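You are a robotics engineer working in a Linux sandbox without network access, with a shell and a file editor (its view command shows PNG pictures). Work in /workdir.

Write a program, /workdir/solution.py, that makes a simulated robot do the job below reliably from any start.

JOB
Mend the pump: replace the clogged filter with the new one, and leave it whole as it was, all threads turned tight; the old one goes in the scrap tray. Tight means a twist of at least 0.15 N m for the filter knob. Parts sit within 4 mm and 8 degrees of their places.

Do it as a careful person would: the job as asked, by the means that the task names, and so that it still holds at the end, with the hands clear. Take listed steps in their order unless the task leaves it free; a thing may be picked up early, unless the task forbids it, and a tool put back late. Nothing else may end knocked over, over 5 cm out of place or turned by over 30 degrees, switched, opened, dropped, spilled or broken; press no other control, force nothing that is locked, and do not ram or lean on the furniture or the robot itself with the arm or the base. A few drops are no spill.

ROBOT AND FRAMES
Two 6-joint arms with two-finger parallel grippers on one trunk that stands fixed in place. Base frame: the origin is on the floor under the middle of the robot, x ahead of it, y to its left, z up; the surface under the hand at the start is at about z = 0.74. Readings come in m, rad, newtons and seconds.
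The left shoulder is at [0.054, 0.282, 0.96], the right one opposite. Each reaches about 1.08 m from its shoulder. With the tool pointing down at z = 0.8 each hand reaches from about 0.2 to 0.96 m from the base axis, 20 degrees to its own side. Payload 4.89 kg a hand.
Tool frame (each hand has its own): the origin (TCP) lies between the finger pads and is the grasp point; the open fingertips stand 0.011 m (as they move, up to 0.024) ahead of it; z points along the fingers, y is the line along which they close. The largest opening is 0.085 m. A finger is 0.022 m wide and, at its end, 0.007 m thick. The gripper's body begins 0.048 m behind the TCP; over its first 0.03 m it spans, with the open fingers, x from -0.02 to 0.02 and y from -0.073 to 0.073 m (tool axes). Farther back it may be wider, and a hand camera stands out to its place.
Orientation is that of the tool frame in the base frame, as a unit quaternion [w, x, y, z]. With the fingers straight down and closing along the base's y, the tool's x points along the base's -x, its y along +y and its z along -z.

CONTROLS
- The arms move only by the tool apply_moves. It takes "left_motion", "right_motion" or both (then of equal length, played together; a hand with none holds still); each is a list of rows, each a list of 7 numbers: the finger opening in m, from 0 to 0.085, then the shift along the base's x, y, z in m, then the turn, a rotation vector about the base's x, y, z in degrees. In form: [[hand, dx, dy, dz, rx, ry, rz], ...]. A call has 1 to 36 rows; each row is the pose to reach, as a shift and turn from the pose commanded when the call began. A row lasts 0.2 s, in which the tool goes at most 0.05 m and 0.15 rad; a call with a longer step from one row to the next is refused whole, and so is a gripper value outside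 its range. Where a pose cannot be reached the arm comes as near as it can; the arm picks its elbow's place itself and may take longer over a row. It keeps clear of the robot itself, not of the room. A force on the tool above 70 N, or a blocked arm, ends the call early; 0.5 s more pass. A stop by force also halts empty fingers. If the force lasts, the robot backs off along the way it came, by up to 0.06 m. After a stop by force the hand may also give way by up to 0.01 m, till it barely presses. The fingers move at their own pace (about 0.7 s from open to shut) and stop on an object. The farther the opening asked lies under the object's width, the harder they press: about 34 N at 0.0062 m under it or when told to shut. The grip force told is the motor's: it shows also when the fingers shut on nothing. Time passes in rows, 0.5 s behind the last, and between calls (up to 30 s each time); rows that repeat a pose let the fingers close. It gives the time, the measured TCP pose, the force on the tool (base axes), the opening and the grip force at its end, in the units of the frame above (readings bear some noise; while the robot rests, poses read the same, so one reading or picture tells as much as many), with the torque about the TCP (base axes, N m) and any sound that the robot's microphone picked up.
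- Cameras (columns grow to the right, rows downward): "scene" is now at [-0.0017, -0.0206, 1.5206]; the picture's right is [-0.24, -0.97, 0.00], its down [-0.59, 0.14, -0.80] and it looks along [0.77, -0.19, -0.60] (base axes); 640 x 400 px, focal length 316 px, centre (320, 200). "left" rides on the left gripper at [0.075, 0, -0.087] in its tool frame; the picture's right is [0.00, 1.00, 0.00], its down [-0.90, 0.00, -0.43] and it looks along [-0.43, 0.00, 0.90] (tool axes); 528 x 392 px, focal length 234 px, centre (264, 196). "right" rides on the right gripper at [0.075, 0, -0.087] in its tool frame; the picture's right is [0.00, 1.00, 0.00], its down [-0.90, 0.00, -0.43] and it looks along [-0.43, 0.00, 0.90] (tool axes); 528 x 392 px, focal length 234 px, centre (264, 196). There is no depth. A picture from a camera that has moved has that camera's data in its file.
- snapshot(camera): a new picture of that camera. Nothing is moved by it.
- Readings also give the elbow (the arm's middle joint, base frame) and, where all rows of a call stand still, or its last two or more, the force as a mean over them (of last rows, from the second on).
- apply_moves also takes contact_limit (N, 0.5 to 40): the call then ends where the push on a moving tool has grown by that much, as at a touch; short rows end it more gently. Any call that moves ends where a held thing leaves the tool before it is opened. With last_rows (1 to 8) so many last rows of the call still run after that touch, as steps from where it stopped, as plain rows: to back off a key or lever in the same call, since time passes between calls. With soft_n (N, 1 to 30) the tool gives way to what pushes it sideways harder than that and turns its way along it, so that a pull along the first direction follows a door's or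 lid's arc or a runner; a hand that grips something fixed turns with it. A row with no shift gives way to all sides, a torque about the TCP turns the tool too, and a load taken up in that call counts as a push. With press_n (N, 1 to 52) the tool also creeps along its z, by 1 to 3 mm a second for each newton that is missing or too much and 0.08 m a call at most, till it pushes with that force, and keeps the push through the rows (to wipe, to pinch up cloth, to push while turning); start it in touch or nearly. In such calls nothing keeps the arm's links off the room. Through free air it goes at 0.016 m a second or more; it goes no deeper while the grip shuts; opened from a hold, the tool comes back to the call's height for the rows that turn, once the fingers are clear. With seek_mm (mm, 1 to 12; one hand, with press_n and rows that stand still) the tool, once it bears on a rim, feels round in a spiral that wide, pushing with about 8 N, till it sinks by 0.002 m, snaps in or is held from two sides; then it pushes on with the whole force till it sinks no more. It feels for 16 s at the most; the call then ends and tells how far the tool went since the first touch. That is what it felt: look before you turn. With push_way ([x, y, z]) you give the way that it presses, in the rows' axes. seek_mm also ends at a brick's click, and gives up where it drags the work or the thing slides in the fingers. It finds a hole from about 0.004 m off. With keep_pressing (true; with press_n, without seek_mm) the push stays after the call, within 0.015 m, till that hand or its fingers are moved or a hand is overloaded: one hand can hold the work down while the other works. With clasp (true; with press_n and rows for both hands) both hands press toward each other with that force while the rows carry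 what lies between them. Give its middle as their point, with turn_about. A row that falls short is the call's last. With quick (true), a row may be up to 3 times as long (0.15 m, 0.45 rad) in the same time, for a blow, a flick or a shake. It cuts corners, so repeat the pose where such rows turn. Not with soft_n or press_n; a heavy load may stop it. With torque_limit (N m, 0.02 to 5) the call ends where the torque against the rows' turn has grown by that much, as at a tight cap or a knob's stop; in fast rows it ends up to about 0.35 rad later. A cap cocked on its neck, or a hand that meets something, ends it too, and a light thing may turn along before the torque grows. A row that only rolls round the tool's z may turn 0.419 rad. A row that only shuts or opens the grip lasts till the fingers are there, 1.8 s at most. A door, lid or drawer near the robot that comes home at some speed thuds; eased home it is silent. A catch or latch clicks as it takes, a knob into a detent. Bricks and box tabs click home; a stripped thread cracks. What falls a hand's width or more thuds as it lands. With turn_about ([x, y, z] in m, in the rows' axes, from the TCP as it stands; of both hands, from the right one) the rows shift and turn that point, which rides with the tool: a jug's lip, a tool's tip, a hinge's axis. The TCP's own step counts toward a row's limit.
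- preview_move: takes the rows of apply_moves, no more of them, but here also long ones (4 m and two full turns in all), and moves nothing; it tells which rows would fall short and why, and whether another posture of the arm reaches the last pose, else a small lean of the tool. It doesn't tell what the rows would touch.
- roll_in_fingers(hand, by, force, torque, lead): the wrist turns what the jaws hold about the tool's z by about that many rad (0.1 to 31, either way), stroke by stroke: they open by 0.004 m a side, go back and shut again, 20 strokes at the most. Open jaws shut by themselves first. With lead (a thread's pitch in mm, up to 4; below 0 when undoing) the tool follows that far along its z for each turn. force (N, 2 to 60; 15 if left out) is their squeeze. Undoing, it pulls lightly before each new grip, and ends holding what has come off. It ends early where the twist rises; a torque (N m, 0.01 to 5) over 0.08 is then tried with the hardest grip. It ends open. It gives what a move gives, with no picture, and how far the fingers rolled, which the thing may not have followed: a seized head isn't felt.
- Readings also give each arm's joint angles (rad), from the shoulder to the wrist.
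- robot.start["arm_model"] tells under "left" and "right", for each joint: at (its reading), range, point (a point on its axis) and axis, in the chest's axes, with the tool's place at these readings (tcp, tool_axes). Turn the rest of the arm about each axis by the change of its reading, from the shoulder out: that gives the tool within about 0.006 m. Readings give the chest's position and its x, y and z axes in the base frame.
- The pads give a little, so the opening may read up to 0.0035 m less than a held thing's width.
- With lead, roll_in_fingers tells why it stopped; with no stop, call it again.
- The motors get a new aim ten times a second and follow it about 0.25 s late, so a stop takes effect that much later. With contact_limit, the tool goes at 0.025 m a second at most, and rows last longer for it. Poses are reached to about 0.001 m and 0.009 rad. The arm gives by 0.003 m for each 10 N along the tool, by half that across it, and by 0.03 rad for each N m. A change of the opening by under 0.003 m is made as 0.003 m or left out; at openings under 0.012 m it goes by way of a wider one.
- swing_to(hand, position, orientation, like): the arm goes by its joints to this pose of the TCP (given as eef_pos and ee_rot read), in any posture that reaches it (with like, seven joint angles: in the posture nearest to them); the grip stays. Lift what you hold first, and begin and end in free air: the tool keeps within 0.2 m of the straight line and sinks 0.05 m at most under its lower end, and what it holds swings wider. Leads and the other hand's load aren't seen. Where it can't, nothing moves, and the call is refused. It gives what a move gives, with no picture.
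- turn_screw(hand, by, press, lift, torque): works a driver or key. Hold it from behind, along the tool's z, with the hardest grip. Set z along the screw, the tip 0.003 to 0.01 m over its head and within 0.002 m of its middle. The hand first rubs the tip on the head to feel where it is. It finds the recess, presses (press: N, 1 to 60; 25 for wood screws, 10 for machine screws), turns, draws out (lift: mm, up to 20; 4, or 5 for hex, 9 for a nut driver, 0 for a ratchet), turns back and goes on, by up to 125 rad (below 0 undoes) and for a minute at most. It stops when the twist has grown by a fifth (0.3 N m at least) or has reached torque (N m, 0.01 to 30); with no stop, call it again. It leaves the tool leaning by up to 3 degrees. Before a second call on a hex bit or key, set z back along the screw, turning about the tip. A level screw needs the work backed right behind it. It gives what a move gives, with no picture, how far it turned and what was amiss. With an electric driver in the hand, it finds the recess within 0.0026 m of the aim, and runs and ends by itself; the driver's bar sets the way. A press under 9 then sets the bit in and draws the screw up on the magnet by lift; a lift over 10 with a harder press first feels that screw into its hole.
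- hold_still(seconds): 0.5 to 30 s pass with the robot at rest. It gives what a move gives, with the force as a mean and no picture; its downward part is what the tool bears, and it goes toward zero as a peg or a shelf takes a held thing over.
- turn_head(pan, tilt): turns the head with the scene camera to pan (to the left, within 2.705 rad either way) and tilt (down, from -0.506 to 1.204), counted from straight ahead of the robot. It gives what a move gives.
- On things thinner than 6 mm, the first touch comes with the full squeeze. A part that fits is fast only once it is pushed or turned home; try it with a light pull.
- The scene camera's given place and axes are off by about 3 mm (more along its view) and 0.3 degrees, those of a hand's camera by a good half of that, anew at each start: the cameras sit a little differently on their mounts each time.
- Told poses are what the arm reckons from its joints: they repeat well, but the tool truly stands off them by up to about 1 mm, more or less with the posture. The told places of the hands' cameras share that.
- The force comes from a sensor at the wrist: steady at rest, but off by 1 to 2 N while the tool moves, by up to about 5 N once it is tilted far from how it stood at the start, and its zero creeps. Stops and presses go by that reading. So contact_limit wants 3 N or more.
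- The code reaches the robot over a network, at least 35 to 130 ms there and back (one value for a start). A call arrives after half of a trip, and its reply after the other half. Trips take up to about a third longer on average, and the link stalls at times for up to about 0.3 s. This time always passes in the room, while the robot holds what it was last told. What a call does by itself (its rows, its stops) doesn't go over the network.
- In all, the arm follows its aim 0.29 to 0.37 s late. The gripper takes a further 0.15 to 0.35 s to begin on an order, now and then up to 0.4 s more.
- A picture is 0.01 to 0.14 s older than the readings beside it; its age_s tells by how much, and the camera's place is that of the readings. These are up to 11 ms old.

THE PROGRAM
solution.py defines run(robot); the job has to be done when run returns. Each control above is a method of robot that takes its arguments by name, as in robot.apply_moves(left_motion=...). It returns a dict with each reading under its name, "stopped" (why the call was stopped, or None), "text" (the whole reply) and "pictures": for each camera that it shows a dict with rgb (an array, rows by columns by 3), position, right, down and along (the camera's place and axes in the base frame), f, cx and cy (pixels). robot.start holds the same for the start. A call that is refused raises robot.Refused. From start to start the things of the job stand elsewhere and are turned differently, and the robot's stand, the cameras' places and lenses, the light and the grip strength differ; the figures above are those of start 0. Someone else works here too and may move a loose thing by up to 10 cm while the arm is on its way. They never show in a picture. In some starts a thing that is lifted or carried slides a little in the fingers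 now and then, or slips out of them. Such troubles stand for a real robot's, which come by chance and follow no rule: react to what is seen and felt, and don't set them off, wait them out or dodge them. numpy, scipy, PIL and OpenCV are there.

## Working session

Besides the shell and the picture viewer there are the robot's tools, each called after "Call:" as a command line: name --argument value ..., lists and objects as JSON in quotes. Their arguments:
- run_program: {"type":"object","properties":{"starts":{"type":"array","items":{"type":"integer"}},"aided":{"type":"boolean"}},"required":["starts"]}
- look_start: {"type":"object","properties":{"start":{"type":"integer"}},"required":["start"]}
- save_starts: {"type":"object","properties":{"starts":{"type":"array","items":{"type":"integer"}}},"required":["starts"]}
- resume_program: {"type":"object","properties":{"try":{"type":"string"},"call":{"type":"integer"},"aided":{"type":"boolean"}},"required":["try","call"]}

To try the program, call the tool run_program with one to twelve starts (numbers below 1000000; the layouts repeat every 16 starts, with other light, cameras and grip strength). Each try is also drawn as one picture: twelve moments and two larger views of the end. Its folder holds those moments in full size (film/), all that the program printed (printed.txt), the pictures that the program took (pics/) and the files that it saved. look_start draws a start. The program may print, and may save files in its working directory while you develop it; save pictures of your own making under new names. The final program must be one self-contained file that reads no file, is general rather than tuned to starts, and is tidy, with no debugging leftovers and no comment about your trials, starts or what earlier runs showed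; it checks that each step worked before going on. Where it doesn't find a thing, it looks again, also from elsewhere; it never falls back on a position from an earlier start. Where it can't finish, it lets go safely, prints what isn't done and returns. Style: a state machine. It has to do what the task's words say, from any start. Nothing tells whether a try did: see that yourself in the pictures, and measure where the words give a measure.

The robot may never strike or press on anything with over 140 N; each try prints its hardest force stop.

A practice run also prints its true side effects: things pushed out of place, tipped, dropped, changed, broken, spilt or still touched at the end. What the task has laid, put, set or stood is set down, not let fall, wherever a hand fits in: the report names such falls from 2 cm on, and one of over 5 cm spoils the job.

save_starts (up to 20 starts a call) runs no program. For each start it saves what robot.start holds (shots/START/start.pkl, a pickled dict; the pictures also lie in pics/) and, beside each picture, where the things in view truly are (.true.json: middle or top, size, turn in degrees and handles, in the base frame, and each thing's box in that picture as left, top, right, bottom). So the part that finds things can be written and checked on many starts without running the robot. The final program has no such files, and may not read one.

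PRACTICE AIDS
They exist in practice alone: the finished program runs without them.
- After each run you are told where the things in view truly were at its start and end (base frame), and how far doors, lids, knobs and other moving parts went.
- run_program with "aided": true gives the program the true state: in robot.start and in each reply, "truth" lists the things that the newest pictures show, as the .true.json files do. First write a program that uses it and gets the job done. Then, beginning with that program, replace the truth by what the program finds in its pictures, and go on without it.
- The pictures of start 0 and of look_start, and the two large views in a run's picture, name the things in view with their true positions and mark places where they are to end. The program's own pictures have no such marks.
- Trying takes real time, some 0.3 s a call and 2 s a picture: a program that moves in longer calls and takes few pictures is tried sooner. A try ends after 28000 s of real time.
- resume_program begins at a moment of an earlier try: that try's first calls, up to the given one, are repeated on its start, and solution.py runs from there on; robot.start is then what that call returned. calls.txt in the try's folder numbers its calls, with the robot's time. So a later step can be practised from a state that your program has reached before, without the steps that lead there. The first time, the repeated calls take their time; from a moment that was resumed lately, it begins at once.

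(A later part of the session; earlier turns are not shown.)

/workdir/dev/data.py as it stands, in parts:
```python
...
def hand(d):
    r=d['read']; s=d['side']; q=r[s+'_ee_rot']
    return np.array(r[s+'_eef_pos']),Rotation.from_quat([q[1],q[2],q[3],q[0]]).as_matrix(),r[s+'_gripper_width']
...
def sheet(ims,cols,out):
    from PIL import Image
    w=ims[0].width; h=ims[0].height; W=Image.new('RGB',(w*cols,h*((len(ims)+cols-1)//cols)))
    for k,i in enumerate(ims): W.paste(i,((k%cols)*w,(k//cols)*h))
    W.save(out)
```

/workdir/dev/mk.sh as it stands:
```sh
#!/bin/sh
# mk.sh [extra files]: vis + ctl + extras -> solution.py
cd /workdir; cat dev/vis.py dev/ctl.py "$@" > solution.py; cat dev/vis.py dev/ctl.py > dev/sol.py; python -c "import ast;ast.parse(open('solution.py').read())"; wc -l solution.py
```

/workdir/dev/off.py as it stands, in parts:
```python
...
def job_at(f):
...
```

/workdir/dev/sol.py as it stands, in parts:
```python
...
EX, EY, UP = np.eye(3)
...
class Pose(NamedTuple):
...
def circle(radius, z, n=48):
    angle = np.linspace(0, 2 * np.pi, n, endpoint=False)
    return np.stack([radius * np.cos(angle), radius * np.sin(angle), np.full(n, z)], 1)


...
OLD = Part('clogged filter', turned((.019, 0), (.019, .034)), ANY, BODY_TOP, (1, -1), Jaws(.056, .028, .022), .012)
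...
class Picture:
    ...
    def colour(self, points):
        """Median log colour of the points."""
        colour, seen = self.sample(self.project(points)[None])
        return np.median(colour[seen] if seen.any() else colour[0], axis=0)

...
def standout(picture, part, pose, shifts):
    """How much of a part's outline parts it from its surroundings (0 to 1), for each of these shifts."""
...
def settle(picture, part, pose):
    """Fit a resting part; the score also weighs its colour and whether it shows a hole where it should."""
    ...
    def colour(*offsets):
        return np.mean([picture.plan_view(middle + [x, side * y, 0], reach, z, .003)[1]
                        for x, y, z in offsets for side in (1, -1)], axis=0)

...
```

```bash
cd /workdir && cat dev/vis.py dev/log.py dev/res.py
```

```text
import copy
from contextlib import suppress
from dataclasses import dataclass, replace
from enum import Enum, auto
from functools import lru_cache
from itertools import product
from typing import NamedTuple

import cv2
import numpy as np
from scipy.spatial.transform import Rotation

# ---------------------------------------------------------------- the kit (metres, base frame)

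EX, EY, UP = np.eye(3)
FLAT = EX + EY
TABLE, BOARD, TRAY_FLOOR, NEST_TOP, BODY_TOP, ROD_TIP = .740, .754, .758, .778, .814, .871
BORE = .0035
TILE = .04      # side of the squares in which the table is searched

# Weights on the step in log red, green and blue from the surroundings to a thing.
DARK, BLUE, WHITE, PALE, ANY = (-.4, -.35, -.25), (-.6, 0., .6), (.25, .25, .6), (.7, 0., -.4), None


class Pose(NamedTuple):
    centre: np.ndarray
    axis: np.ndarray    # from the foot to the top


class Jaws(NamedTuple):
    open: float         # to get round a part
    holding: float      # what the opening reads while it is held
    shut: float         # asked for to hold it


@dataclass(frozen=True, eq=False)
class Part:
    name: str
    points: np.ndarray  # its hull about its centre, with z along its axis
    tint: tuple
    seat: float = 0.    # height of its foot on the pump
    bores: tuple = ()   # the ends that show a hole: 1 top, -1 foot
    jaws: Jaws = None
    tips: float = 0.    # height of the fingertips above its foot

    @property
    def radius(self):
        return self.points[:, 0].max()

    @property
    def height(self):
        return np.ptp(self.points[:, 2])


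def circle(radius, z, n=48):
    angle = np.linspace(0, 2 * np.pi, n, endpoint=False)
    return np.stack([radius * np.cos(angle), radius * np.sin(angle), np.full(n, z)], 1)


def turned(*profile):
    """Hull points of a turned part from its (radius, height) profile."""
    return np.vstack([circle(r, h - profile[-1][1] / 2) for r, h in profile])


def corners(x, y, z):
    return np.array(list(product(x, y, z)))


KNOB = Part('knob', turned((.0153, 0), (.0155, .0125), (.01, .0165), (.002, .018)),
            DARK, .866, (-1,), Jaws(.05, .03, .02), .0025)
PLATE = Part('end plate', turned((.0248, 0), (.025, .001), (.025, .004), (.013, .014)),
             BLUE, .852, (1, -1), Jaws(.046, .026, .018), .0052)
CAGE = Part('cage', turned((.0235, 0), (.0235, .038)), WHITE, BODY_TOP, (1,), Jaws(.068, .047, .042), .016)
OLD = Part('clogged filter', turned((.019, 0), (.019, .034)), ANY, BODY_TOP, (1, -1), Jaws(.056, .028, .022), .012)
# Felt is soft: only a light grip leaves its bore wide enough for the rod.
NEW = replace(OLD, name='new filter', tint=WHITE, jaws=Jaws(.056, .0315, .0315))
LABEL = Part('pump label', corners((-.0125, .0125), (-.021, .021), (.028,)), PALE, .7935)
MENDED = [NEW, CAGE, PLATE, KNOB]
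PLATE_RIM = Jaws(.07, .05, .043)


def unit(v):
    return v / np.linalg.norm(v, axis=-1, keepdims=True)


def span(a, b):
    """Level distance between two points."""
    return float(np.linalg.norm((a - b)[:2]))


def placed(points, pose):
    u = unit(np.cross(EY if abs(pose.axis[1]) < .7 else EX, pose.axis))
    return pose.centre + points @ np.array([u, np.cross(pose.axis, u), pose.axis])


def standing(part, place, level):
    return Pose(place * FLAT + (level + part.height / 2) * UP, UP)


def lying(pose):
    return abs(pose.axis[2]) < .3


def underside(part, pose):
    return placed(part.points, pose)[:, 2].min()


def tip_ahead(opening):
    """How far the fingertips stand ahead of the TCP."""
    return float(np.interp(opening, [0, .02, .03, .04, .05, .06, .07, .085],
                           [.0237, .0239, .0232, .0222, .0205, .0186, .0159, .0107]))


# ---------------------------------------------------------------- seeing

class Picture:
    """A camera picture with its geometry and a mask of the pixels that count."""

    def __init__(self, shot, correction=0.):
        self.axes = np.array([shot['right'], shot['down'], shot['along']], float)
        self.origin = np.array(shot['position'], float) + correction
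        self.f, self.middle = shot['f'], np.array([shot['cx'], shot['cy']]) - .5
        self.rgb = cv2.GaussianBlur(shot['rgb'].astype(np.float32), (0, 0), .6)
        self.clear = np.ones(self.rgb.shape[:2], np.uint8)

    def project(self, points):
        q = (points - self.origin) @ self.axes.T
        return self.middle + self.f * q[..., :2] / np.maximum(q[..., 2:], 1e-3)

    def shows(self, point):
        return (np.abs(self.project(point) - self.middle) < 1.1 * self.middle).all()

    def seen_from(self, position, frame):
        """The same picture with its camera given in another frame."""
        other = copy.copy(self)
        other.origin, other.axes = (self.origin - position) @ frame, self.axes @ frame
        return other

    def without(self, *bodies):
        """The same picture with these convex bodies masked."""
        other = copy.copy(self)
        other.clear = self.clear.copy()
        for points in bodies:
            pixels = np.clip(self.project(points), -5000, 5000).round().astype(np.int32)
            cv2.fillConvexPoly(other.clear, cv2.convexHull(pixels), 0)
        return other

    def sample(self, pixels):
        """Log colour at a 2-D array of pixels, and which of them count."""
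        grid = pixels.astype(np.float32)
        colour = cv2.remap(self.rgb, grid, None, cv2.INTER_LINEAR, borderMode=cv2.BORDER_REPLICATE)
        return np.log(colour + 12), cv2.remap(self.clear, grid, None, cv2.INTER_NEAREST) > 0

    def colour(self, points):
        """Median log colour of the points."""
        colour, seen = self.sample(self.project(points)[None])
        return np.median(colour[seen] if seen.any() else colour[0], axis=0)

    def plan_view(self, middle, reach, level, cell):
        """Level grid of points round a place, with their log colours and mask."""
        steps = np.arange(-reach, reach, cell)
        points = middle * FLAT + np.stack(np.meshgrid(steps, steps, [level], indexing='ij'), -1)[:, :, 0]
        return (points, *self.sample(self.project(points)))


def gripper_shades(opening):
    """Convex bodies (tool axes) that cover the gripper in its own camera's view."""
    tip, half = tip_ahead(opening), opening / 2
    side = [corners((-.012, .012), (half, half + .009), (tip + .001, tip - .04)),
            corners((-.015, .015), (half + .001, half + .02), (tip - .036, tip - .05)),
            np.vstack([corners((-.02, .02), (half + .004, half + .038), (tip - .04, tip - .05)),
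                       corners((-.02, .028), (.012, .078), (-.06, -.065))])]
    return side + [body * [1, -1, 1] for body in side] + [corners((-.02, .025), (-.04, .04), (-.046, -.065))]


def contrast(tint, step):
    return np.linalg.norm(step, axis=-1) / 1.7 if tint is ANY else step @ np.array(tint)


def outline(picture, points, n):
    """Evenly spaced points on the silhouette of a convex body, and their outward normals in the picture."""
    pixels = picture.project(points)
    order = cv2.convexHull(pixels.astype(np.float32), returnPoints=False)[:, 0]
    order = np.append(order, order[0])
    sides = np.diff(pixels[order], axis=0)
    length = np.append(0, np.cumsum(np.linalg.norm(sides, axis=1)))
    at = (np.arange(n) + .5) / n * length[-1]
    normals = unit(sides[np.searchsorted(length, at) - 1]) @ np.array([[0, -1], [1, 0]])
    return np.stack([np.interp(at, length, c) for c in points[order].T], 1), normals


def find_edges(picture, points, normals, tint, reach):
    """Offset (pixels) and strength (0 to 1, NaN if masked) of the best edge along each normal."""
    t = np.arange(-np.ceil(reach) - 2, np.ceil(reach) + 2.1, .5)
    colour, seen = picture.sample(picture.project(points)[:, None] + t[:, None] * normals[:, None])
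    step = contrast(tint, colour[:, :-4] - colour[:, 4:]) * (seen[:, :-4] & seen[:, 4:])
    t, rows, middle = t[2:-2], np.arange(len(points)), seen.shape[1] // 2
    best = np.argmax(step * np.exp(-.5 * (t / reach) ** 2), axis=1)
    near = np.clip(best[:, None] + np.arange(-3, 4), 0, len(t) - 1)
    light = np.exp(2.2 * colour)    # lenses blur light, not its logarithm
    weight = (np.sum((light[:, :-4] - light[:, 4:]) ** 2, axis=-1) * (step > 0))[rows[:, None], near] + 1e-9
    strength = np.where(seen[:, middle - 2:middle + 3].all(1), np.clip(step[rows, best] / .25, 0, 1), np.nan)
    return (weight * t[near]).sum(1) / weight.sum(1), strength


def facing_end(picture, pose):
    return 1 if (picture.origin - pose.centre) @ pose.axis > 0 else -1


def end_ring(picture, part, pose, radius):
    """A circle on the end face that is turned to the camera."""
    return placed(circle(radius, facing_end(picture, pose) * part.height / 2), pose)


def match(picture, part, pose, reach, bore=False):
    """Compare a part's outline with the picture.

    Gives the outline's points, how far each moves outward (pixels) per shift, the offsets to the
    edges found, their weights, and the share of the visible outline that lies on an edge.
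    """
    points, normals = outline(picture, placed(part.points, pose), 80)
    offset, strength = find_edges(picture, points, normals, part.tint, reach)
    if bore and facing_end(picture, pose) in part.bores:
        hole = outline(picture, end_ring(picture, part, pose, BORE), 20)
        both = zip((points, normals, offset, strength), (*hole, *find_edges(picture, *hole, DARK, min(reach, 4))))
        points, normals, offset, strength = map(np.concatenate, both)
    score = np.nansum(strength * np.exp(-.5 * (offset / .9) ** 2)) / max(np.isfinite(strength).sum(), 32)
    weight = np.nan_to_num(strength) / (1 + (2 * offset / reach) ** 2) ** 2
    depth = np.maximum((points - picture.origin) @ picture.axes[2], .01)
    slope = np.sum(normals * (picture.project(points) - picture.middle), axis=1)
    pull = (picture.f * normals @ picture.axes[:2] - slope[:, None] * picture.axes[2]) / depth[:, None]
    return points, pull, offset, weight, score


def narrowing(reach):
    return [reach] * 2 + [max(reach / 2, 2.)] * 2 + [2.] * 3


def solve(jacobian, offset, weight, total):
    """One weighted least squares step for unknowns with a unit normal prior."""
    return np.linalg.solve(jacobian.T @ (weight[:, None] * jacobian) + np.eye(len(total)),
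                           jacobian.T @ (weight * offset) - total)


def fit(picture, part, pose, shifts, turns=(), reach=6., bore=False):
    """Slide a part's outline onto the picture's edges; gives the pose and its score.

    shifts and turns are the free directions and axes, each scaled by its expected error.
    """
    total = np.zeros(len(shifts) + len(turns))
    for reach in narrowing(reach):
        points, pull, offset, weight, score = match(picture, part, pose, reach, bore)
        columns = [pull @ s for s in shifts] + [np.sum(pull * np.cross(a, points - pose.centre), 1) for a in turns]
        step = solve(np.stack(columns, 1), offset, weight, total)
        total += step
        turn = Rotation.from_rotvec(step[len(shifts):] @ np.reshape(turns, (-1, 3)))
        pose = Pose(pose.centre + step[:len(shifts)] @ np.array(shifts), turn.apply(pose.axis))
    return pose, score


def level_shifts(error):
    return [error * EX, error * EY]


def calibrate(views, pump):
    """Pump axis and the camera's mounting error (tool axes) from (picture, tool rotation) views of the end plate."""
    total, place_error, mount_error = np.zeros(5), .01, .003
    for reach in narrowing(8.):
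        rows = []
        for picture, rotation in views:
            place = pump + place_error * np.append(total[:2], 0) - mount_error * rotation @ total[2:]
            pose = Pose(place + (PLATE.seat + PLATE.height / 2) * UP, UP)
            _, pull, offset, weight, score = match(picture, PLATE, pose, reach)
            rows.append((np.hstack([place_error * pull[:, :2], -mount_error * pull @ rotation]), offset, weight, [score]))
        jacobian, offset, weight, scores = map(np.concatenate, zip(*rows))
        total += solve(jacobian, offset, weight, total)
    return pump + place_error * np.append(total[:2], 0), mount_error * total[2:], scores.min()


def bore_darkness(picture, part, pose):
    """How much darker the middle of the facing end is than the face round it."""
    return float(np.mean(picture.colour(end_ring(picture, part, pose, .0075))
                         - picture.colour(end_ring(picture, part, pose, .0016))))


def pump_by_label(picture, pump):
    """The pump's axis from its label, and the score of that fit."""
    guesses = [Pose(pump + LABEL.seat * UP + shift * EX, -EX) for shift in (0, -.004, .004)]
    pose, score = max((fit(picture, LABEL, guess, level_shifts(.005), [.03 * UP], 4.) for guess in guesses),
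                      key=lambda found: found[1])
    return pose.centre * FLAT, score


def standout(picture, part, pose, shifts):
    """How much of a part's outline parts it from its surroundings (0 to 1), for each of these shifts."""
    points, normals = outline(picture, placed(part.points, pose), 24)
    pixels = picture.project(points + shifts[:, None])
    across = normals * .004 * picture.f / np.linalg.norm(pose.centre - picture.origin)
    (inner, seen), (outer, seen_too) = picture.sample(pixels - across), picture.sample(pixels + across)
    seen &= seen_too
    step = np.tanh(np.maximum(contrast(part.tint, inner - outer), 0) / .25)
    return (step * seen).sum(1) / np.maximum(seen.sum(1), 14)


def resting_poses(part, place, level):
    """The ways in which a part may rest on a level."""
    two_ended = part is PLATE or part.bores != (1, -1)
    axes = [UP, -UP][:1 + two_ended] + list(circle(1, 0, 8)[:0 if part is PLATE else 8 if two_ended else 4])
    return [Pose(place * FLAT + (level + (part.height / 2 if axis[2] else part.radius)) * UP, axis) for axis in axes]


def best_in_tile(picture, part, pose):
    """Shift a resting pose to where it stands out most within its tile; gives that measure and the pose."""
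    steps = np.linspace(-.45, .45, 10) * TILE
    shifts = corners(steps, steps, [0])
    measures = standout(picture, part, pose, shifts)
    return measures.max(), pose._replace(centre=pose.centre + shifts[measures.argmax()])


def soiled(picture, part, pose):
    """Whether a filter is brown rather than white."""
    red, _, blue = picture.colour(pose.centre + circle(.01, part.radius if lying(pose) else part.height / 2))
    return red - blue > .27


def settle(picture, part, pose):
    """Fit a resting part; the score also weighs its colour and whether it shows a hole where it should."""
    sight = picture.origin - pose.centre
    scale = picture.f / np.linalg.norm(sight)
    turns = [.4 * UP] if lying(pose) else []
    found, score = fit(picture, part, pose, level_shifts(.01) + [.001 * UP], turns, np.clip(.006 * scale, 3, 10))
    pose = Pose(found.centre * FLAT + pose.centre * UP, found.axis)
    legible = np.clip(2.5 * abs(unit(sight) @ pose.axis) - .5, 0, 1) * (BORE * scale > 2)
    holed = np.clip((bore_darkness(picture, part, pose) - .1) / .25, 0, 1)
    score -= .3 * legible * abs(holed - (facing_end(picture, pose) in part.bores))
    return pose, score * (part not in (OLD, NEW) or soiled(picture, part, pose) == (part is OLD))


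def find_tray(picture, middle, reach):
    """The middle of the red tray, or None."""
    cell = .003
    points, colour, seen = picture.plan_view(middle, reach, (BOARD + NEST_TOP) / 2, cell)
    red = (colour[..., 0] - colour[..., 1:].max(-1) > .7) & seen
    count, _, boxes, _ = cv2.connectedComponentsWithStats(red.astype(np.uint8))
    trays = [box for box in boxes[1:] if .09 < min(box[2:4]) * cell and max(box[2:4]) * cell < .17 and box[4] * cell ** 2 > .005]
    if not trays:
        return None
    left, top, width, height, _ = max(trays, key=lambda box: box[4])
    return (points[top, left] + points[top + height - 1, left + width - 1]) / 2 * FLAT


def find_pump(picture, middle, reach):
    """The place that looks most like the whole pump in its nest on the board, and how much it does."""
    def colour(*offsets):
        return np.mean([picture.plan_view(middle + [x, side * y, 0], reach, z, .003)[1]
                        for x, y, z in offsets for side in (1, -1)], axis=0)

    blue = colour((-.025, .012, .812), (-.02, .023, BODY_TOP), (-.019, .004, .856), (-.008, .02, .856))
    pale = colour((-.028, .012, .795), (-.028, .004, .787), (-.023, .004, .833), (-.02, .011, .833))
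    dark = colour((0, .004, .882), (-.013, .004, .875))
    nest = colour((-.041, .02, .768), (-.036, .03, NEST_TOP))
    board = colour((-.065, .02, BOARD), (-.03, .06, BOARD))
    signs = [contrast(BLUE, blue - pale), contrast(DARK, dark - pale), contrast(DARK, board - pale), contrast(BLUE, board - nest)]
    likeness = np.prod(np.clip(signs, 0, 1), axis=0) ** .25
    best = np.unravel_index(np.argmax(likeness), likeness.shape)
    return picture.plan_view(middle, reach, 0., .003)[0][best], float(likeness[best])


# ======== development logging only
import pickle, time, traceback
_N = {'knob': 'filter knob', 'plate': 'filter end plate', 'cage': 'filter cage', 'old': 'clogged filter', 'new': 'new filter', 'tray': 'scrap tray', 'pump': 'bath water pump'}
_G = dict(truth={}, n=0, state='start', calls=0, job=None, t=0, last=None)
_KEY = {KNOB: 'knob', PLATE: 'plate', CAGE: 'cage', OLD: 'old', NEW: 'new'}
np.set_printoptions(precision=4, suppress=True, linewidth=200)
class Spy:
    def __init__(s, robot):
        s._r, s.start, s.Refused = robot, robot.start, robot.Refused; s._note(robot.start); _G['last'] = robot.start
        if 'arm_model' in robot.start: pickle.dump({k: v for k, v in robot.start.items() if k != 'pictures'}, open('000_start.pkl', 'wb'))
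    def _note(s, r):
        for t in r.get('truth') or []: _G['truth'][t['name']] = t
    def __getattr__(s, name):
        f = getattr(s._r, name)
        def call(**kw):
            r = f(**kw); s._note(r); _G['calls'] += 1
            if name == 'snapshot':
                _G['n'] += 1; job = _G['job']; cam = kw['camera']; h = job and job.hand
                extra = dict(mount={x.side: x.mount for x in job.hands}, pump=job.bench and job.bench.pump, tray=job.bench and job.bench.tray,
                             stack=job.bench and [_KEY[p] for p in job.bench.stack], loose=job.bench and {_KEY[p]: tuple(q) for p, q in job.bench.loose.items()},
                             load=h and h.load and (_KEY[h.load.part], tuple(h.load.pose), h.load.marks, h.load.caged)) if job else {}
                pickle.dump(dict(pic=r['pictures'][cam], truth=dict(_G['truth']), side=cam, call=_G['calls'], read={k: v for k, v in _G['last'].items() if k not in ('pictures', 'truth', 'arm_model')}, **extra),
                            open('%03d_%s%s.pkl' % (_G['n'], _G['state'], '_scene' * (cam == 'scene')), 'wb'))
            elif 't' in r:
                _G['t'] = r['t']; _G['last'] = r
                heard = [l for l in r['text'].split('\n') if 'heard' in l]
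                if (r['stopped'] or heard) and not _G.get('quiet'):
                    side = kw.get('hand') or ('left' if 'left_motion' in kw else 'right')
                    print('   #%d t%.0f' % (_G['calls'], r['t']), name[:5], [k for k in kw if k in ('press_n', 'seek_mm')] or '', str(r['stopped']).split('): ')[-1][:48], *heard, r[side + '_eef_pos'], r[side + '_force'])
            return r
        return call
def _true(n):
    t = _G['truth'].get(_N[n]); return t and (np.array(t['centre']), t['tilt'])
def _wrap(cls, name, before=None, after=None):
    f = getattr(cls, name)
    def g(self, *a, **k):
        if before: before(self, *a)
        r = f(self, *a, **k)
        if after: after(self, r, *a)
        return r
    setattr(cls, name, g)
def _enter(name):
    def before(job):
        _G['state'] = name; _G['job'] = job
        if name != 'inspect': print('%s #%d t%.0f p%d' % (name.upper(), _G['calls'], _G['t'], _G['n']), (job.hand.load.part.name if job.hand and job.hand.load else job.part.name if name in ('search', 'stand_up') else ''))
    return before
for _s in State:
    if _s is not State.DONE: _wrap(Job, _s.name.lower(), _enter(_s.name.lower()))
def _err(n, c): t = _true(n); return '' if not t else 'err %s tilt %s' % (np.round((c - t[0]) * 1e3, 1), t[1])
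_wrap(Job, 'inspect', after=lambda j, r: print('inspect p%d' % _G['n'], [_KEY[p] for p in j.bench.stack], j.bench.pump[:2], _err('pump', j.bench.pump + [.014, 0, .812])))
_wrap(Job, 'calibrate', after=lambda j, r: print('   main', j.main.side, 'mount', j.main.mount * 1e3))
_wrap(Bench, 'sightings', after=lambda b, r, pic, part, *a: print('   sight p%d' % _G['n'], _KEY[part], *(['%.2f' % r[0][0], r[0][1].centre.round(3), r[0][1].axis.round(2), _err(_KEY[part], r[0][1].centre), 'next %.2f' % max([s for s, q in r if q.axis @ r[0][1].axis < .9 or span(q.centre, r[0][1].centre) > .01] + [0])] if r else [])))
_wrap(Hand, 'take_hold', after=lambda h, r, part, *a: print('   hold', _KEY[part], h.side, 'yaw %.0f tilt %.0f' % h.aim[1:], h.read('gripper_width'), h.read('grip_force'), h.load.pose.centre * 1e3, _err(_KEY[part], h.carried().centre)))
def _checked(h, pic):
    marks, clear = h.track(pic); d = np.linalg.norm(marks - h.load.marks, axis=1).max()
    print('   load p%d shift %.1f' % (_G['n'], d), 'SLID' * h.load.slid, '' if clear else 'unclear', _err(_KEY[h.load.part], h.carried().centre))
_wrap(Hand, 'check_load', after=_checked)
_wrap(Hand, 'cage_hangs', after=lambda h, r, pic: print('   cage hangs', r))
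_wrap(Job, 'slide_down', before=lambda j, seat: print('   miss', j.hand.load.part.name, ((j.hand.carried().centre - j.bench.pump)[:2] * 1e3).round(1)), after=lambda j, r, seat: print('   seated', r, '%.1f' % ((j.hand.lowest() - seat) * 1e3)))
_wrap(Job, 'tighten', after=lambda j, r: print('   tight', j.tight, 'yaw %.0f' % j.hand.aim.yaw))
_wrap(Job, 'pump_rests', after=lambda j, r, pic: r or print('   PUMP UP p%d' % _G['n']))
_run = run
def main(robot): _run(robot)
def run(robot):
    t = time.process_time()
    try: main(Spy(robot))
    except Exception: print(traceback.format_exc())
    print('END t%.0f cpu %.0f' % (_G['t'], time.process_time() - t)); print(' ' * 1500)
"""res.py snapshot.pkl experiment.py : builds solution.py that restores the job at that snapshot and runs experiment's go(job)."""
import sys,pickle,base64,os,subprocess,re
f,exp=sys.argv[1:3]; d=pickle.load(open(f,'rb')); d.pop('pic')
n=int(re.search(r'start(\d+)',f).group(1)); sp=os.path.join(os.path.dirname(f),'000_start.pkl')
st=pickle.load(open(sp if os.path.exists(sp) else '/workdir/shots/%d/start.pkl'%(n%16),'rb'))
d['arm_model']=st['arm_model']; d['n']=int(os.path.basename(f)[:3])
open('/workdir/dev/_res.py','w').write('''
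import base64
_D = pickle.loads(base64.b64decode(%r))
def restore(robot):
    d = _D; P = {v: k for k, v in _KEY.items()}
    robot.start = dict(d['read'], arm_model=d['arm_model']); _G['last'] = d['read']; _G['calls'] = d['call']; _G['n'] = d['n']; _G['truth'].update(d['truth'])
    job = _G['job'] = Job(robot); job.calibrated = True
    job.bench = b = Bench(d['pump'], d['tray']); b.stack = [P[k] for k in d['stack']]; b.loose = {P[k]: Pose(*v) for k, v in d['loose'].items()}
    for h in job.hands:
        h.mount = d['mount'][h.side]; h.opening = float(h.read('gripper_width'))
        if h.side == d['side']: job.hand = h
    job.main = max(job.hands, key=lambda h: h.slack(Stance(b.pump + .93 * UP)))
    if d['load']:
        p = P[d['load'][0]]; job.hand.load = Load(p, Pose(*d['load'][1]), p.jaws, d['load'][2], *d['load'][3:]); job.hand.opening = p.jaws.shut
    return job
def main(robot): go(restore(robot))
'''%base64.b64encode(pickle.dumps(d)))
subprocess.run(['/workdir/dev/mk.sh','dev/log.py','dev/_res.py',exp]); print('resume call',d['call'])
```

```bash
cd /workdir && cut -c1-200 runs/020_start24/printed.txt | head -150
```

```text
FIND_PUMP #0 t0 p0 
CALIBRATE #3 t4 p1 
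   main left mount [-1.7365  0.3585  1.7623]
inspect p7 ['old', 'cage', 'plate', 'knob'] [0.8313 0.0207] err [0.3 0.7 0. ] tilt 0
SEARCH #15 t27 p7 new filter
   sight p8 new 0.97 [0.894 0.154 0.771] [0. 0. 1.] err [-0.2  0.6  0. ] tilt 0 next 0.79
inspect p9 ['old', 'cage', 'plate', 'knob'] [0.8313 0.0206] err [0.3 0.6 0. ] tilt 0
UNSCREW #19 t32 p9 
   #23 t168 roll_  it has come off its thread and is still held [0.8309, 0.0204, 0.9022] [0.2, 0.2, -1.0]
   hold knob left yaw 129 tilt 0 0.03 47.4 [  1.0276  -0.1724 -17.6058] err [0.4 1.4 0.6] tilt 2
   load p11 shift 0.2   err [0.6 1.2 0.5] tilt 2
PARK #26 t170 p11 knob
   #28 t183 apply  the force on the tool changed by as much as was  [0.6802, 0.0207, 0.7673] [0.0, 0.2, 1.2]
inspect p12 ['old', 'cage', 'plate'] [0.8311 0.0201] err [0.1 1.1 0. ] tilt 0
TAKE_OFF #32 t189 p12 
   hold plate left yaw 0 tilt 0 0.0258 46.9 [  0.0406   0.3688 -22.    ] err [0.1 1.9 0. ] tilt 0
   load p14 shift 0.4   err [0.3 1.8 0.5] tilt 0
   load p15 shift 0.4   err [0.8 1.5 0. ] tilt 0
PARK #41 t202 p15 end plate
   cage hangs True
   #44 t216 apply  the force on the tool changed by as much as was  [0.6808, 0.1093, 0.8067] [0.7, 0.5, 0.9]
inspect p17 ['old'] [0.8309 0.0201] err [-0.1  1.1  0. ] tilt 0
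TAKE_OFF #48 t222 p17 
   hold old left yaw 0 tilt 0 0.0274 30.1 [ -0.1215   0.2985 -19.1003] err [-0.   1.8 -0. ] tilt 0
   load p19 shift 0.5   err [ 0.7  1.9 -0.4] tilt 0
   load p20 shift 0.8   err [ 0.7  1.8 -0.1] tilt 0
SCRAP #57 t235 p20 clogged filter
PARK #57 t235 p20 clogged filter
   #59 t248 apply  the force on the tool changed by as much as was  [0.6812, -0.0701, 0.7761] [0.9, 0.5, 0.5]
inspect p21 [] [0.8314 0.0202] err [0.4 1.2 0. ] tilt 0
SCRAP #63 t254 p21 
   sight p22 old 0.35 [ 0.708 -0.094  0.759] [0.03 1.   0.  ] err [ 27.3 -23.4   2. ] tilt 0 next 0.34
Setback: the clogged filter is not where it was
RECOVER #66 t265 p22 
inspect p23 [] [0.8312 0.0204] err [0.2 1.4 0. ] tilt 0
SEARCH #72 t280 p23 clogged filter
   sight p24 old 0.91 [ 0.681 -0.071  0.757] [0. 0. 1.] err [ 0.3 -0.3  0. ] tilt 0 next 0.66
inspect p25 [] [0.8312 0.0201] err [0.2 1.1 0. ] tilt 0
SCRAP #76 t286 p25 
   sight p26 old 0.51 [0.712 0.126 0.759] [-0.  1.  0.] err [ 30.7 197.3   2. ] tilt 0 next 0.28
Setback: the clogged filter lies where no hand gets at it
RECOVER #80 t299 p26 
inspect p27 [] [0.8313 0.0203] err [0.3 1.3 0. ] tilt 0
SEARCH #86 t316 p27 clogged filter
   sight p28 old 0.91 [ 0.682 -0.071  0.757] [0. 0. 1.] err [ 0.6 -0.3  0. ] tilt 0 next 0.66
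   sight p29 old 0.77 [ 0.681 -0.07   0.757] [0. 0. 1.] err [-0.1  0.8  0. ] tilt 0 next 0.67
   sight p30 old 0.61 [0.713 0.141 0.759] [0.84 0.55 0.  ] err [ 32.  212.2   2. ] tilt 0 next 0.54
   sight p31 old 0.55 [0.705 0.138 0.759] [1.   0.04 0.  ] err [ 23.6 209.2   2. ] tilt 0 next 0.55
   sight p32 old 0.81 [ 0.682 -0.073  0.757] [0. 0. 1.] err [ 1.4 -2.3  0. ] tilt 0 next 0.71
   sight p33 old 0.74 [ 0.682 -0.073  0.757] [0. 0. 1.] err [ 1.1 -1.7  0. ] tilt 0 next 0.72
   sight p34 old 0.87 [ 0.682 -0.071  0.757] [0. 0. 1.] err [0.7 0.  0. ] tilt 0 next 0.68
inspect p35 [] [0.8314 0.0202] err [0.4 1.2 0. ] tilt 0
SCRAP #104 t353 p35 
   sight p36 old 0.31 [ 0.709 -0.074  0.759] [0.02 1.   0.  ] err [27.8 -2.9  2. ] tilt 0 next 0.30
Setback: the clogged filter is not where it was
RECOVER #107 t364 p36 
inspect p37 [] [0.8315 0.0204] err [0.5 1.4 0. ] tilt 0
SEARCH #113 t380 p37 clogged filter
   sight p38 old 0.91 [ 0.681 -0.071  0.757] [0. 0. 1.] err [ 0.4 -0.   0. ] tilt 0 next 0.66
inspect p39 [] [0.8314 0.0203] err [0.4 1.3 0. ] tilt 0
SCRAP #117 t385 p39 
Setback: the clogged filter lies where no hand gets at it
RECOVER #117 t385 p39 
inspect p40 [] [0.8315 0.0203] err [0.5 1.3 0. ] tilt 0
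SEARCH #121 t391 p40 clogged filter
   sight p41 old 0.87 [ 0.681 -0.071  0.757] [0. 0. 1.] err [ 0.3 -0.1  0. ] tilt 0 next 0.65
   sight p42 old 0.77 [ 0.681 -0.071  0.757] [0. 0. 1.] err [-0.2  0.2  0. ] tilt 0 next 0.67
   sight p43 old 0.59 [0.713 0.141 0.759] [0.85 0.53 0.  ] err [ 32.4 211.8   2. ] tilt 0 next 0.57
   sight p44 old 0.57 [0.705 0.138 0.759] [1.   0.05 0.  ] err [ 23.7 209.1   2. ] tilt 0 next 0.56
   sight p45 old 0.84 [ 0.682 -0.074  0.757] [0. 0. 1.] err [ 1.4 -2.5  0. ] tilt 0 next 0.71
   sight p46 old 0.74 [ 0.682 -0.073  0.757] [0. 0. 1.] err [ 0.8 -1.8  0. ] tilt 0 next 0.69
   sight p47 old 0.90 [ 0.681 -0.071  0.757] [0. 0. 1.] err [ 0.4 -0.2  0. ] tilt 0 next 0.66
inspect p48 [] [0.8311 0.0201] err [0.1 1.1 0. ] tilt 0
SCRAP #139 t428 p48 
   sight p49 old 0.36 [ 0.709 -0.069  0.759] [-0.01  1.    0.  ] err [28.   1.8  2. ] tilt 0 next 0.29
Setback: the clogged filter is not where it was
RECOVER #142 t439 p49 
inspect p50 [] [0.8314 0.0202] err [0.4 1.2 0. ] tilt 0
SEARCH #148 t455 p50 clogged filter
   sight p51 old 0.89 [ 0.682 -0.071  0.757] [0. 0. 1.] err [ 0.7 -0.2  0. ] tilt 0 next 0.68
inspect p52 [] [0.831  0.0202] err [0.  1.2 0. ] tilt 0
SCRAP #152 t461 p52 
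Setback: the clogged filter lies where no hand gets at it
RECOVER #152 t461 p52 
inspect p53 [] [0.8309 0.0202] err [-0.1  1.2  0. ] tilt 0
SEARCH #156 t467 p53 clogged filter
   sight p54 old 0.90 [ 0.682 -0.071  0.757] [0. 0. 1.] err [ 0.6 -0.5  0. ] tilt 0 next 0.66
   sight p55 old 0.78 [ 0.681 -0.071  0.757] [0. 0. 1.] err [-0.2  0.3  0. ] tilt 0 next 0.65
   sight p56 old 0.56 [0.713 0.141 0.759] [0.83 0.56 0.  ] err [ 32.  211.8   2. ] tilt 0 next 0.56
   sight p57 old 0.62 [0.704 0.133 0.759] [-0.01  1.    0.  ] err [ 22.6 203.5   2. ] tilt 0 next 0.61
   sight p58 old 0.81 [ 0.682 -0.073  0.757] [0. 0. 1.] err [ 1.2 -2.3  0. ] tilt 0 next 0.70
   sight p59 old 0.73 [ 0.682 -0.073  0.757] [0. 0. 1.] err [ 1.  -1.8  0. ] tilt 0 next 0.69
   sight p60 old 0.87 [ 0.682 -0.071  0.757] [0. 0. 1.] err [0.6 0.  0. ] tilt 0 next 0.62
inspect p61 [] [0.831  0.0201] err [0.  1.1 0. ] tilt 0
SCRAP #174 t504 p61 
   sight p62 old 0.30 [ 0.699 -0.073  0.759] [0. 1. 0.] err [17.9 -1.8  2. ] tilt 0 next 0.24
Setback: the clogged filter is not where it was
RECOVER #177 t515 p62 
inspect p63 [] [0.8311 0.0202] err [0.1 1.2 0. ] tilt 0
SEARCH #183 t530 p63 clogged filter
   sight p64 old 0.92 [ 0.682 -0.071  0.757] [0. 0. 1.] err [ 0.6 -0.2  0. ] tilt 0 next 0.64
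   sight p65 old 0.79 [ 0.681 -0.071  0.757] [0. 0. 1.] err [-0.1  0.5  0. ] tilt 0 next 0.64
   sight p66 old 0.61 [0.717 0.141 0.759] [1.   0.01 0.  ] err [ 36.4 212.1   2. ] tilt 0 next 0.54
   sight p67 old 0.60 [0.707 0.134 0.759] [-0.22  0.98  0.  ] err [ 26.4 205.4   2. ] tilt 0 next 0.55
   sight p68 old 0.81 [ 0.682 -0.073  0.757] [0. 0. 1.] err [ 1.2 -2.4  0. ] tilt 0 next 0.70
   sight p69 old 0.74 [ 0.682 -0.073  0.757] [0. 0. 1.] err [ 1.2 -1.8  0. ] tilt 0 next 0.69
   sight p70 old 0.92 [ 0.681 -0.071  0.757] [0. 0. 1.] err [ 0.5 -0.1  0. ] tilt 0 next 0.62
inspect p71 [] [0.8314 0.0205] err [0.4 1.5 0. ] tilt 0
SCRAP #201 t567 p71 
   sight p72 old 0.38 [ 0.709 -0.07   0.759] [0. 1. 0.] err [28.2  1.1  2. ] tilt 0 next 0.31
Setback: the clogged filter is not where it was
RECOVER #204 t578 p72 
inspect p73 [] [0.8316 0.0204] err [0.6 1.4 0. ] tilt 0
SEARCH #210 t594 p73 clogged filter
   sight p74 old 0.91 [ 0.682 -0.071  0.757] [0. 0. 1.] err [ 0.6 -0.1  0. ] tilt 0 next 0.69
inspect p75 [] [0.8312 0.0201] err [0.2 1.1 0. ] tilt 0
SCRAP #214 t599 p75 
Setback: the clogged filter lies where no hand gets at it
RECOVER #214 t599 p75 
inspect p76 [] [0.8313 0.0202] err [0.3 1.2 0. ] tilt 0
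SEARCH #218 t605 p76 clogged filter
   sight p77 old 0.91 [ 0.681 -0.071  0.757] [0. 0. 1.] err [ 0.1 -0.2  0. ] tilt 0 next 0.69
   sight p78 old 0.78 [ 0.681 -0.071  0.757] [0. 0. 1.] err [-0.2  0.5  0. ] tilt 0 next 0.68
   sight p79 old 0.58 [0.718 0.14  0.759] [ 1.   -0.02  0.  ] err [ 36.6 211.1   2. ] tilt 0 next 0.58
   sight p80 old 0.56 [0.705 0.138 0.759] [1.   0.07 0.  ] err [ 23.8 208.8   2. ] tilt 0 next 0.55
   sight p81 old 0.82 [ 0.682 -0.073  0.757] [0. 0. 1.] err [ 1.4 -2.2  0. ] tilt 0 next 0.71
   sight p82 old 0.75 [ 0.682 -0.073  0.757] [0. 0. 1.] err [ 1.  -1.7  0. ] tilt 0 next 0.69
   sight p83 old 0.92 [ 0.682 -0.071  0.757] [0. 0. 1.] err [ 0.5 -0.2  0. ] tilt 0 next 0.63
inspect p84 [] [0.8312 0.0204] err [0.2 1.4 0. ] tilt 0
SCRAP #236 t642 p84 
   sight p85 old 0.38 [ 0.709 -0.07   0.759] [-0.  1.  0.] err [28.   1.2  2. ] tilt 0 next 0.34
Setback: the clogged filter is not where it was
RECOVER #239 t652 p85 
inspect p86 [] [0.8313 0.0204] err [0.3 1.4 0. ] tilt 0
SEARCH #245 t668 p86 clogged filter
   sight p87 old 0.91 [ 0.682 -0.071  0.757] [0. 0. 1.] err [ 0.5 -0.   0. ] tilt 0 next 0.67
inspect p88 [] [0.8311 0.0202] err [0.1 1.2 0. ] tilt 0
SCRAP #249 t674 p88 
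Setback: the clogged filter lies where no hand gets at it
RECOVER #249 t674 p88 
inspect p89 [] [0.8315 0.0204] err [0.5 1.4 0. ] tilt 0
SEARCH #253 t680 p89 clogged filter
   sight p90 old 0.91 [ 0.682 -0.071  0.757] [0. 0. 1.] err [ 0.5 -0.1  0. ] tilt 0 next 0.69
   sight p91 old 0.78 [ 0.681 -0.07   0.757] [0. 0. 1.] err [-0.2  0.6  0. ] tilt 0 next 0.67
   sight p92 old 0.56 [0.93  0.175 0.759] [0.77 0.64 0.  ] err [248.8 245.8   2. ] tilt 0 next 0.56
   sight p93 old 0.55 [0.704 0.141 0.759] [1.   0.02 0.  ] err [ 22.8 212.2   2. ] tilt 0 next 0.54
   sight p94 old 0.83 [ 0.682 -0.073  0.757] [0. 0. 1.] err [ 1.1 -2.3  0. ] tilt 0 next 0.71
   sight p95 old 0.71 [ 0.682 -0.073  0.757] [0. 0. 1.] err [ 1.1 -1.6  0. ] tilt 0 next 0.68
   sight p96 old 0.92 [ 0.681 -0.071  0.757] [0. 0. 1.] err [ 0.4 -0.2  0. ] tilt 0 next 0.64
inspect p97 [] [0.8312 0.0205] err [0.2 1.5 0. ] tilt 0
```

```bash
cd /workdir && cut -c1-200 runs/020_start24/printed.txt | tail -60; cat dev/off.py dev/data.py | head -90; ls runs/020_start24 | head -40
```

```text
inspect p179 [] [0.8312 0.0204] err [0.2 1.4 0. ] tilt 0
FETCH #503 t1254 p179 
   sight p180 new 0.97 [0.894 0.154 0.771] [0. 0. 1.] err [0.4 1.2 0. ] tilt 0 next 0.24
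   hold new left yaw 0 tilt 0 0.0304 4.5 [ -0.1536   0.3819 -19.1998] err [ 0.2  1.6 -0. ] tilt 0
   load p183 shift 0.0   err [0.1 1.6 0.1] tilt 0
FIT #513 t1268 p183 new filter
   load p184 shift 0.3   err [ 0.7  1.8 -0.5] tilt 0
   miss new filter [ 0.2 -0.3]
   #518 t1282 apply  the force on the tool changed by as much as was  [0.8316, 0.0198, 0.9062] [0.1, 0.6, -0.7]
   #520 t1284 apply  the force on the tool changed by as much as was  [0.8334, 0.0196, 0.9069] [0.3, 1.1, 0.2]
   #522 t1287 apply  the force on the tool changed by as much as was  [0.8314, 0.021, 0.9063] [0.1, 0.1, -0.2]
   #524 t1290 apply  the force on the tool changed by as much as was  [0.8308, 0.02, 0.8978] [0.1, 0.4, -0.1]
   #526 t1293 apply  the force on the tool changed by as much as was  [0.8316, 0.0198, 0.8978] [-0.8, 1.2, 0.0]
   #528 t1295 apply  the force on the tool changed by as much as was  [0.8331, 0.0199, 0.8979] [-0.1, 0.5, -0.8]
   #530 t1298 apply  the force on the tool changed by as much as was  [0.8333, 0.0205, 0.8976] [-1.0, 0.6, 0.4]
   #532 t1300 apply  the force on the tool changed by as much as was  [0.8326, 0.0209, 0.8972] [-0.3, 0.5, -0.1]
   #534 t1303 apply  the force on the tool changed by as much as was  [0.831, 0.0216, 0.8977] [0.3, -0.7, 0.5]
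   #536 t1306 apply  the force on the tool changed by as much as was  [0.8305, 0.0202, 0.8976] [0.6, 0.7, -0.4]
   #538 t1308 apply  the force on the tool changed by as much as was  [0.8301, 0.0186, 0.8977] [0.9, 1.1, 0.1]
   #540 t1311 apply  the force on the tool changed by as much as was  [0.8317, 0.0189, 0.8976] [-0.4, 0.9, 0.3]
   #542 t1313 apply  the force on the tool changed by as much as was  [0.8322, 0.0189, 0.8974] [-0.2, 1.1, 0.6]
   seated False 5.2
   miss new filter [ 0.6 -1.2]
   #543 t1314 apply  the force on the tool changed by as much as was  [0.8322, 0.0186, 0.8974] [0.1, 0.9, 0.7]
   #545 t1317 apply  the force on the tool changed by as much as was  [0.8333, 0.0186, 0.8975] [-0.2, 1.1, 0.2]
   #547 t1320 apply  the force on the tool changed by as much as was  [0.8323, 0.0199, 0.8971] [-0.1, 1.3, 0.2]
   #549 t1322 apply  the force on the tool changed by as much as was  [0.8317, 0.019, 0.8972] [0.0, 1.4, 0.4]
   #551 t1325 apply  the force on the tool changed by as much as was  [0.8318, 0.0175, 0.8971] [0.6, 1.6, 0.1]
   #553 t1327 apply  the force on the tool changed by as much as was  [0.8338, 0.0193, 0.8965] [-0.7, 1.5, 0.1]
   #555 t1330 apply  the force on the tool changed by as much as was  [0.8334, 0.0197, 0.896] [-1.0, 1.8, 0.1]
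   seated True -2.0
inspect p185 ['new'] [0.8312 0.0204] err [0.2 1.4 0. ] tilt 0
FETCH #561 t1340 p185 
   sight p186 plate 0.99 [0.681 0.11  0.785] [0. 0. 1.] err [-0.   0.7  0. ] tilt 0 next 0.34
   hold plate left yaw 0 tilt 0 0.0258 46.6 [ -0.7774   0.3301 -21.8957] err [-0.4  0.9  0. ] tilt 0
   load p189 shift 0.2   err [-0.3  0.9 -0.2] tilt 0
   cage hangs True
FIT #571 t1356 p189 end plate
   load p190 shift 0.3   err [ 0.2  0.9 -0.1] tilt 0
   cage hangs True
   miss end plate [0.4 0.3]
   #576 t1374 apply  the force on the tool changed by as much as was  [0.8324, 0.0202, 0.881] [0.4, 0.4, 0.6]
   seated True 0.1
inspect p191 ['new', 'cage', 'plate'] [0.8313 0.0204] err [0.3 1.4 0. ] tilt 0
FETCH #580 t1378 p191 
   sight p192 knob 0.88 [0.681 0.021 0.749] [0. 0. 1.] err [-0.2  0.8  0. ] tilt 0 next 0.54
   hold knob left yaw 0 tilt 0 0.03 41.1 [  0.7949   0.3555 -16.397 ] err [0.7 1.8 0. ] tilt 0
   load p195 shift 0.0   err [ 1.6  0.8 -0.4] tilt 0
FIT #590 t1392 p195 knob
   load p196 shift 0.1   err [1.3 1.7 0.3] tilt 0
   #595 t1407 apply  the force on the tool changed by as much as was  [0.831, 0.0205, 0.8953] [0.4, 0.4, 1.2]
TIGHTEN #595 t1407 p196 
   #597 t1522 roll_  the twist at the wrist rose to the torque asked  [0.8307, 0.0211, 0.8939] [-0.5, 1.1, -0.4]
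   tight True yaw -6
inspect p197 ['new', 'cage', 'plate', 'knob'] [0.8313 0.021 ] err [0.3 2.  0. ] tilt 0
FINISH #609 t1540 p197 
   sight p198 old 0.90 [ 0.856 -0.165  0.775] [0. 0. 1.] err [0.5 0.6 0. ] tilt 0 next 0.62
The pump is mended and the clogged filter is in the scrap tray.
END t1548 cpu 111
                                                                                                                                                                                                        
import sys; sys.path.insert(0,'/workdir/dev')
from data import *
import sol as V, re, os
from sol import *
np.set_printoptions(precision=4,suppress=True,linewidth=220)
P=dict(knob=KNOB,plate=PLATE,cage=CAGE,old=OLD,new=NEW)
class R:
    Refused=ValueError
def job_at(f):
    d=load(f); n=int(re.search(r'start(\d+)',f).group(1)); sp=os.path.join(os.path.dirname(f),'000_start.pkl')
    st=pickle.load(open(sp if os.path.exists(sp) else '/workdir/shots/%d/start.pkl'%(n%16),'rb'))
    r=R(); r.start=dict(d['read'],arm_model=st['arm_model']); job=Job(r)
    job.bench=b=Bench(d['pump'],d['tray']); b.stack=[P[k] for k in d['stack']]; b.loose={P[k]:Pose(*v) for k,v in d['loose'].items()}
    for h in job.hands:
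        h.mount=d['mount'][h.side]
        if h.side==d['side']: job.hand=h
    job.main=max(job.hands,key=lambda h:h.slack(Stance(b.pump+.93*UP)))
    if d['load']: p=P[d['load'][0]]; job.hand.load=Load(p,Pose(*d['load'][1]),p.jaws,*d['load'][2:])
    return job,d,picture(V,d,job.hand.mount)
import pickle,glob,numpy as np
NAMES = {'knob': 'filter knob', 'plate': 'filter end plate', 'cage': 'filter cage', 'old': 'clogged filter', 'new': 'new filter', 'tray': 'scrap tray', 'pump': 'bath water pump'}
RUNS=sorted(glob.glob('/workdir/runs/008_*')+glob.glob('/workdir/runs/012_*'))
def load(f):
    d=pickle.load(open(f,'rb')); t=d['truth']
    if isinstance(t,list): t={x['name']:x for x in t}
    d['t']={n:t[m] for n,m in NAMES.items() if m in t}; d['f']=f; d['name']='/'.join(f.split('/')[-2:])[:-4]
    return d
def each(pat,runs=None):
    for r in runs or RUNS:
        for f in sorted(glob.glob(r+'/*'+pat+'.pkl')): yield load(f)
def proj(p,X):
    c=np.asarray(X,float)-p['position']; z=c@p['along']
    return np.stack([p['cx']+p['f']*(c@p['right'])/z,p['cy']+p['f']*(c@p['down'])/z],-1)
from scipy.spatial.transform import Rotation
def hand(d):
    r=d['read']; s=d['side']; q=r[s+'_ee_rot']
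    return np.array(r[s+'_eef_pos']),Rotation.from_quat([q[1],q[2],q[3],q[0]]).as_matrix(),r[s+'_gripper_width']
def picture(V,d,off=np.zeros(3)):
    if 'scene' in d['f']: return V.Picture(d['pic'])
    p,R,w=hand(d); return V.Picture(d['pic'],R@off).without(*[p+b@R.T for b in V.gripper_shades(w)])
def draw(V,d,pic,items,half=50,sc=3,text='',at=None):
    import cv2
    from PIL import Image, ImageDraw
    c=pic.project(items[0][1].centre if at is None else at); x0,y0=int(c[0]-half),int(c[1]-half)
    rgb=d['pic']['rgb'].astype(float); rgb=255*(rgb/255)**.75; rgb[pic.clear==0]=rgb[pic.clear==0]*.7+[0,50,0]
    im=Image.fromarray(rgb.clip(0,255).astype(np.uint8)).crop((x0,y0,x0+2*half,y0+2*half)).resize((int(2*half*sc),)*2,Image.BICUBIC); D=ImageDraw.Draw(im)
    for part,pose in items:
        pts,_=V.outline(pic,V.placed(part.points,pose),60)
        pts=np.vstack([pts,V.end_ring(pic,part,pose,.0035)[::5]])
        for u,v in (pic.project(pts)-[x0,y0]+.5)*sc: D.rectangle((u-.5,v-.5,u+.5,v+.5),fill=(255,0,255))
    D.text((2,2),d['name'][4:]+'\n'+text,fill=(255,255,0)); return im
def sheet(ims,cols,out):
    from PIL import Image
    w=ims[0].width; h=ims[0].height; W=Image.new('RGB',(w*cols,h*((len(ims)+cols-1)//cols)))
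    for k,i in enumerate(ims): W.paste(i,((k%cols)*w,(k//cols)*h))
    W.save(out)
000_start.pkl
001_find_pump_scene.pkl
002_calibrate.pkl
003_calibrate.pkl
004_calibrate.pkl
005_calibrate.pkl
006_calibrate.pkl
007_inspect.pkl
008_search.pkl
009_inspect.pkl
010_unscrew.pkl
011_unscrew.pkl
012_inspect.pkl
013_take_off.pkl
014_take_off.pkl
015_take_off.pkl
016_park.pkl
017_inspect.pkl
018_take_off.pkl
019_take_off.pkl
020_take_off.pkl
021_inspect.pkl
022_scrap.pkl
023_inspect.pkl
024_search.pkl
025_inspect.pkl
026_scrap.pkl
027_inspect.pkl
028_search.pkl
029_search.pkl
030_search.pkl
031_search.pkl
032_search.pkl
033_search.pkl
034_search.pkl
035_inspect.pkl
036_scrap.pkl
037_inspect.pkl
038_search.pkl
039_inspect.pkl
```

```bash
cd /workdir && cat > /tmp/v1.py <<'E'
import sys; sys.path.insert(0,'/workdir/dev')
from off import *
from PIL import Image
ims=[]
for n in ('022_scrap','026_scrap'):
    job,d,pic=job_at('/workdir/runs/020_start24/%s.pkl'%n)
    t=Pose(np.array(d['t']['old']['centre']),UP)
    print(d['side'],hand(d)[0],job.hand.aim, settle(pic,OLD,t), standout(pic,OLD,t,np.zeros((1,3))), pic.colour(t.centre+circle(.01,.017)))
    ims.append(Image.fromarray(d['pic']['rgb']))
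sheet(ims,2,'/tmp/a.png')
E
python /tmp/v1.py
```

```text
right [ 0.6809 -0.0696  0.8201] Stance(position=array([ 0.6809, -0.0696,  0.8201]), yaw=np.float64(0.0), tilt=np.float64(-0.11459152082900123)) (Pose(centre=array([ 0.6825, -0.0726,  0.757 ]), axis=array([0., 0., 1.])), np.float64(0.7863631273097901)) [0.8386] [3.9741 3.6828 2.8712]
right [0.7167 0.1236 0.8191] Stance(position=array([0.7167, 0.1236, 0.8191]), yaw=np.float64(0.0), tilt=np.float64(0.0)) (Pose(centre=array([ 0.6828, -0.0733,  0.757 ]), axis=array([0., 0., 1.])), np.float64(0.19059620587546705)) [0.3533] [3.6897 3.361  2.7347]
```

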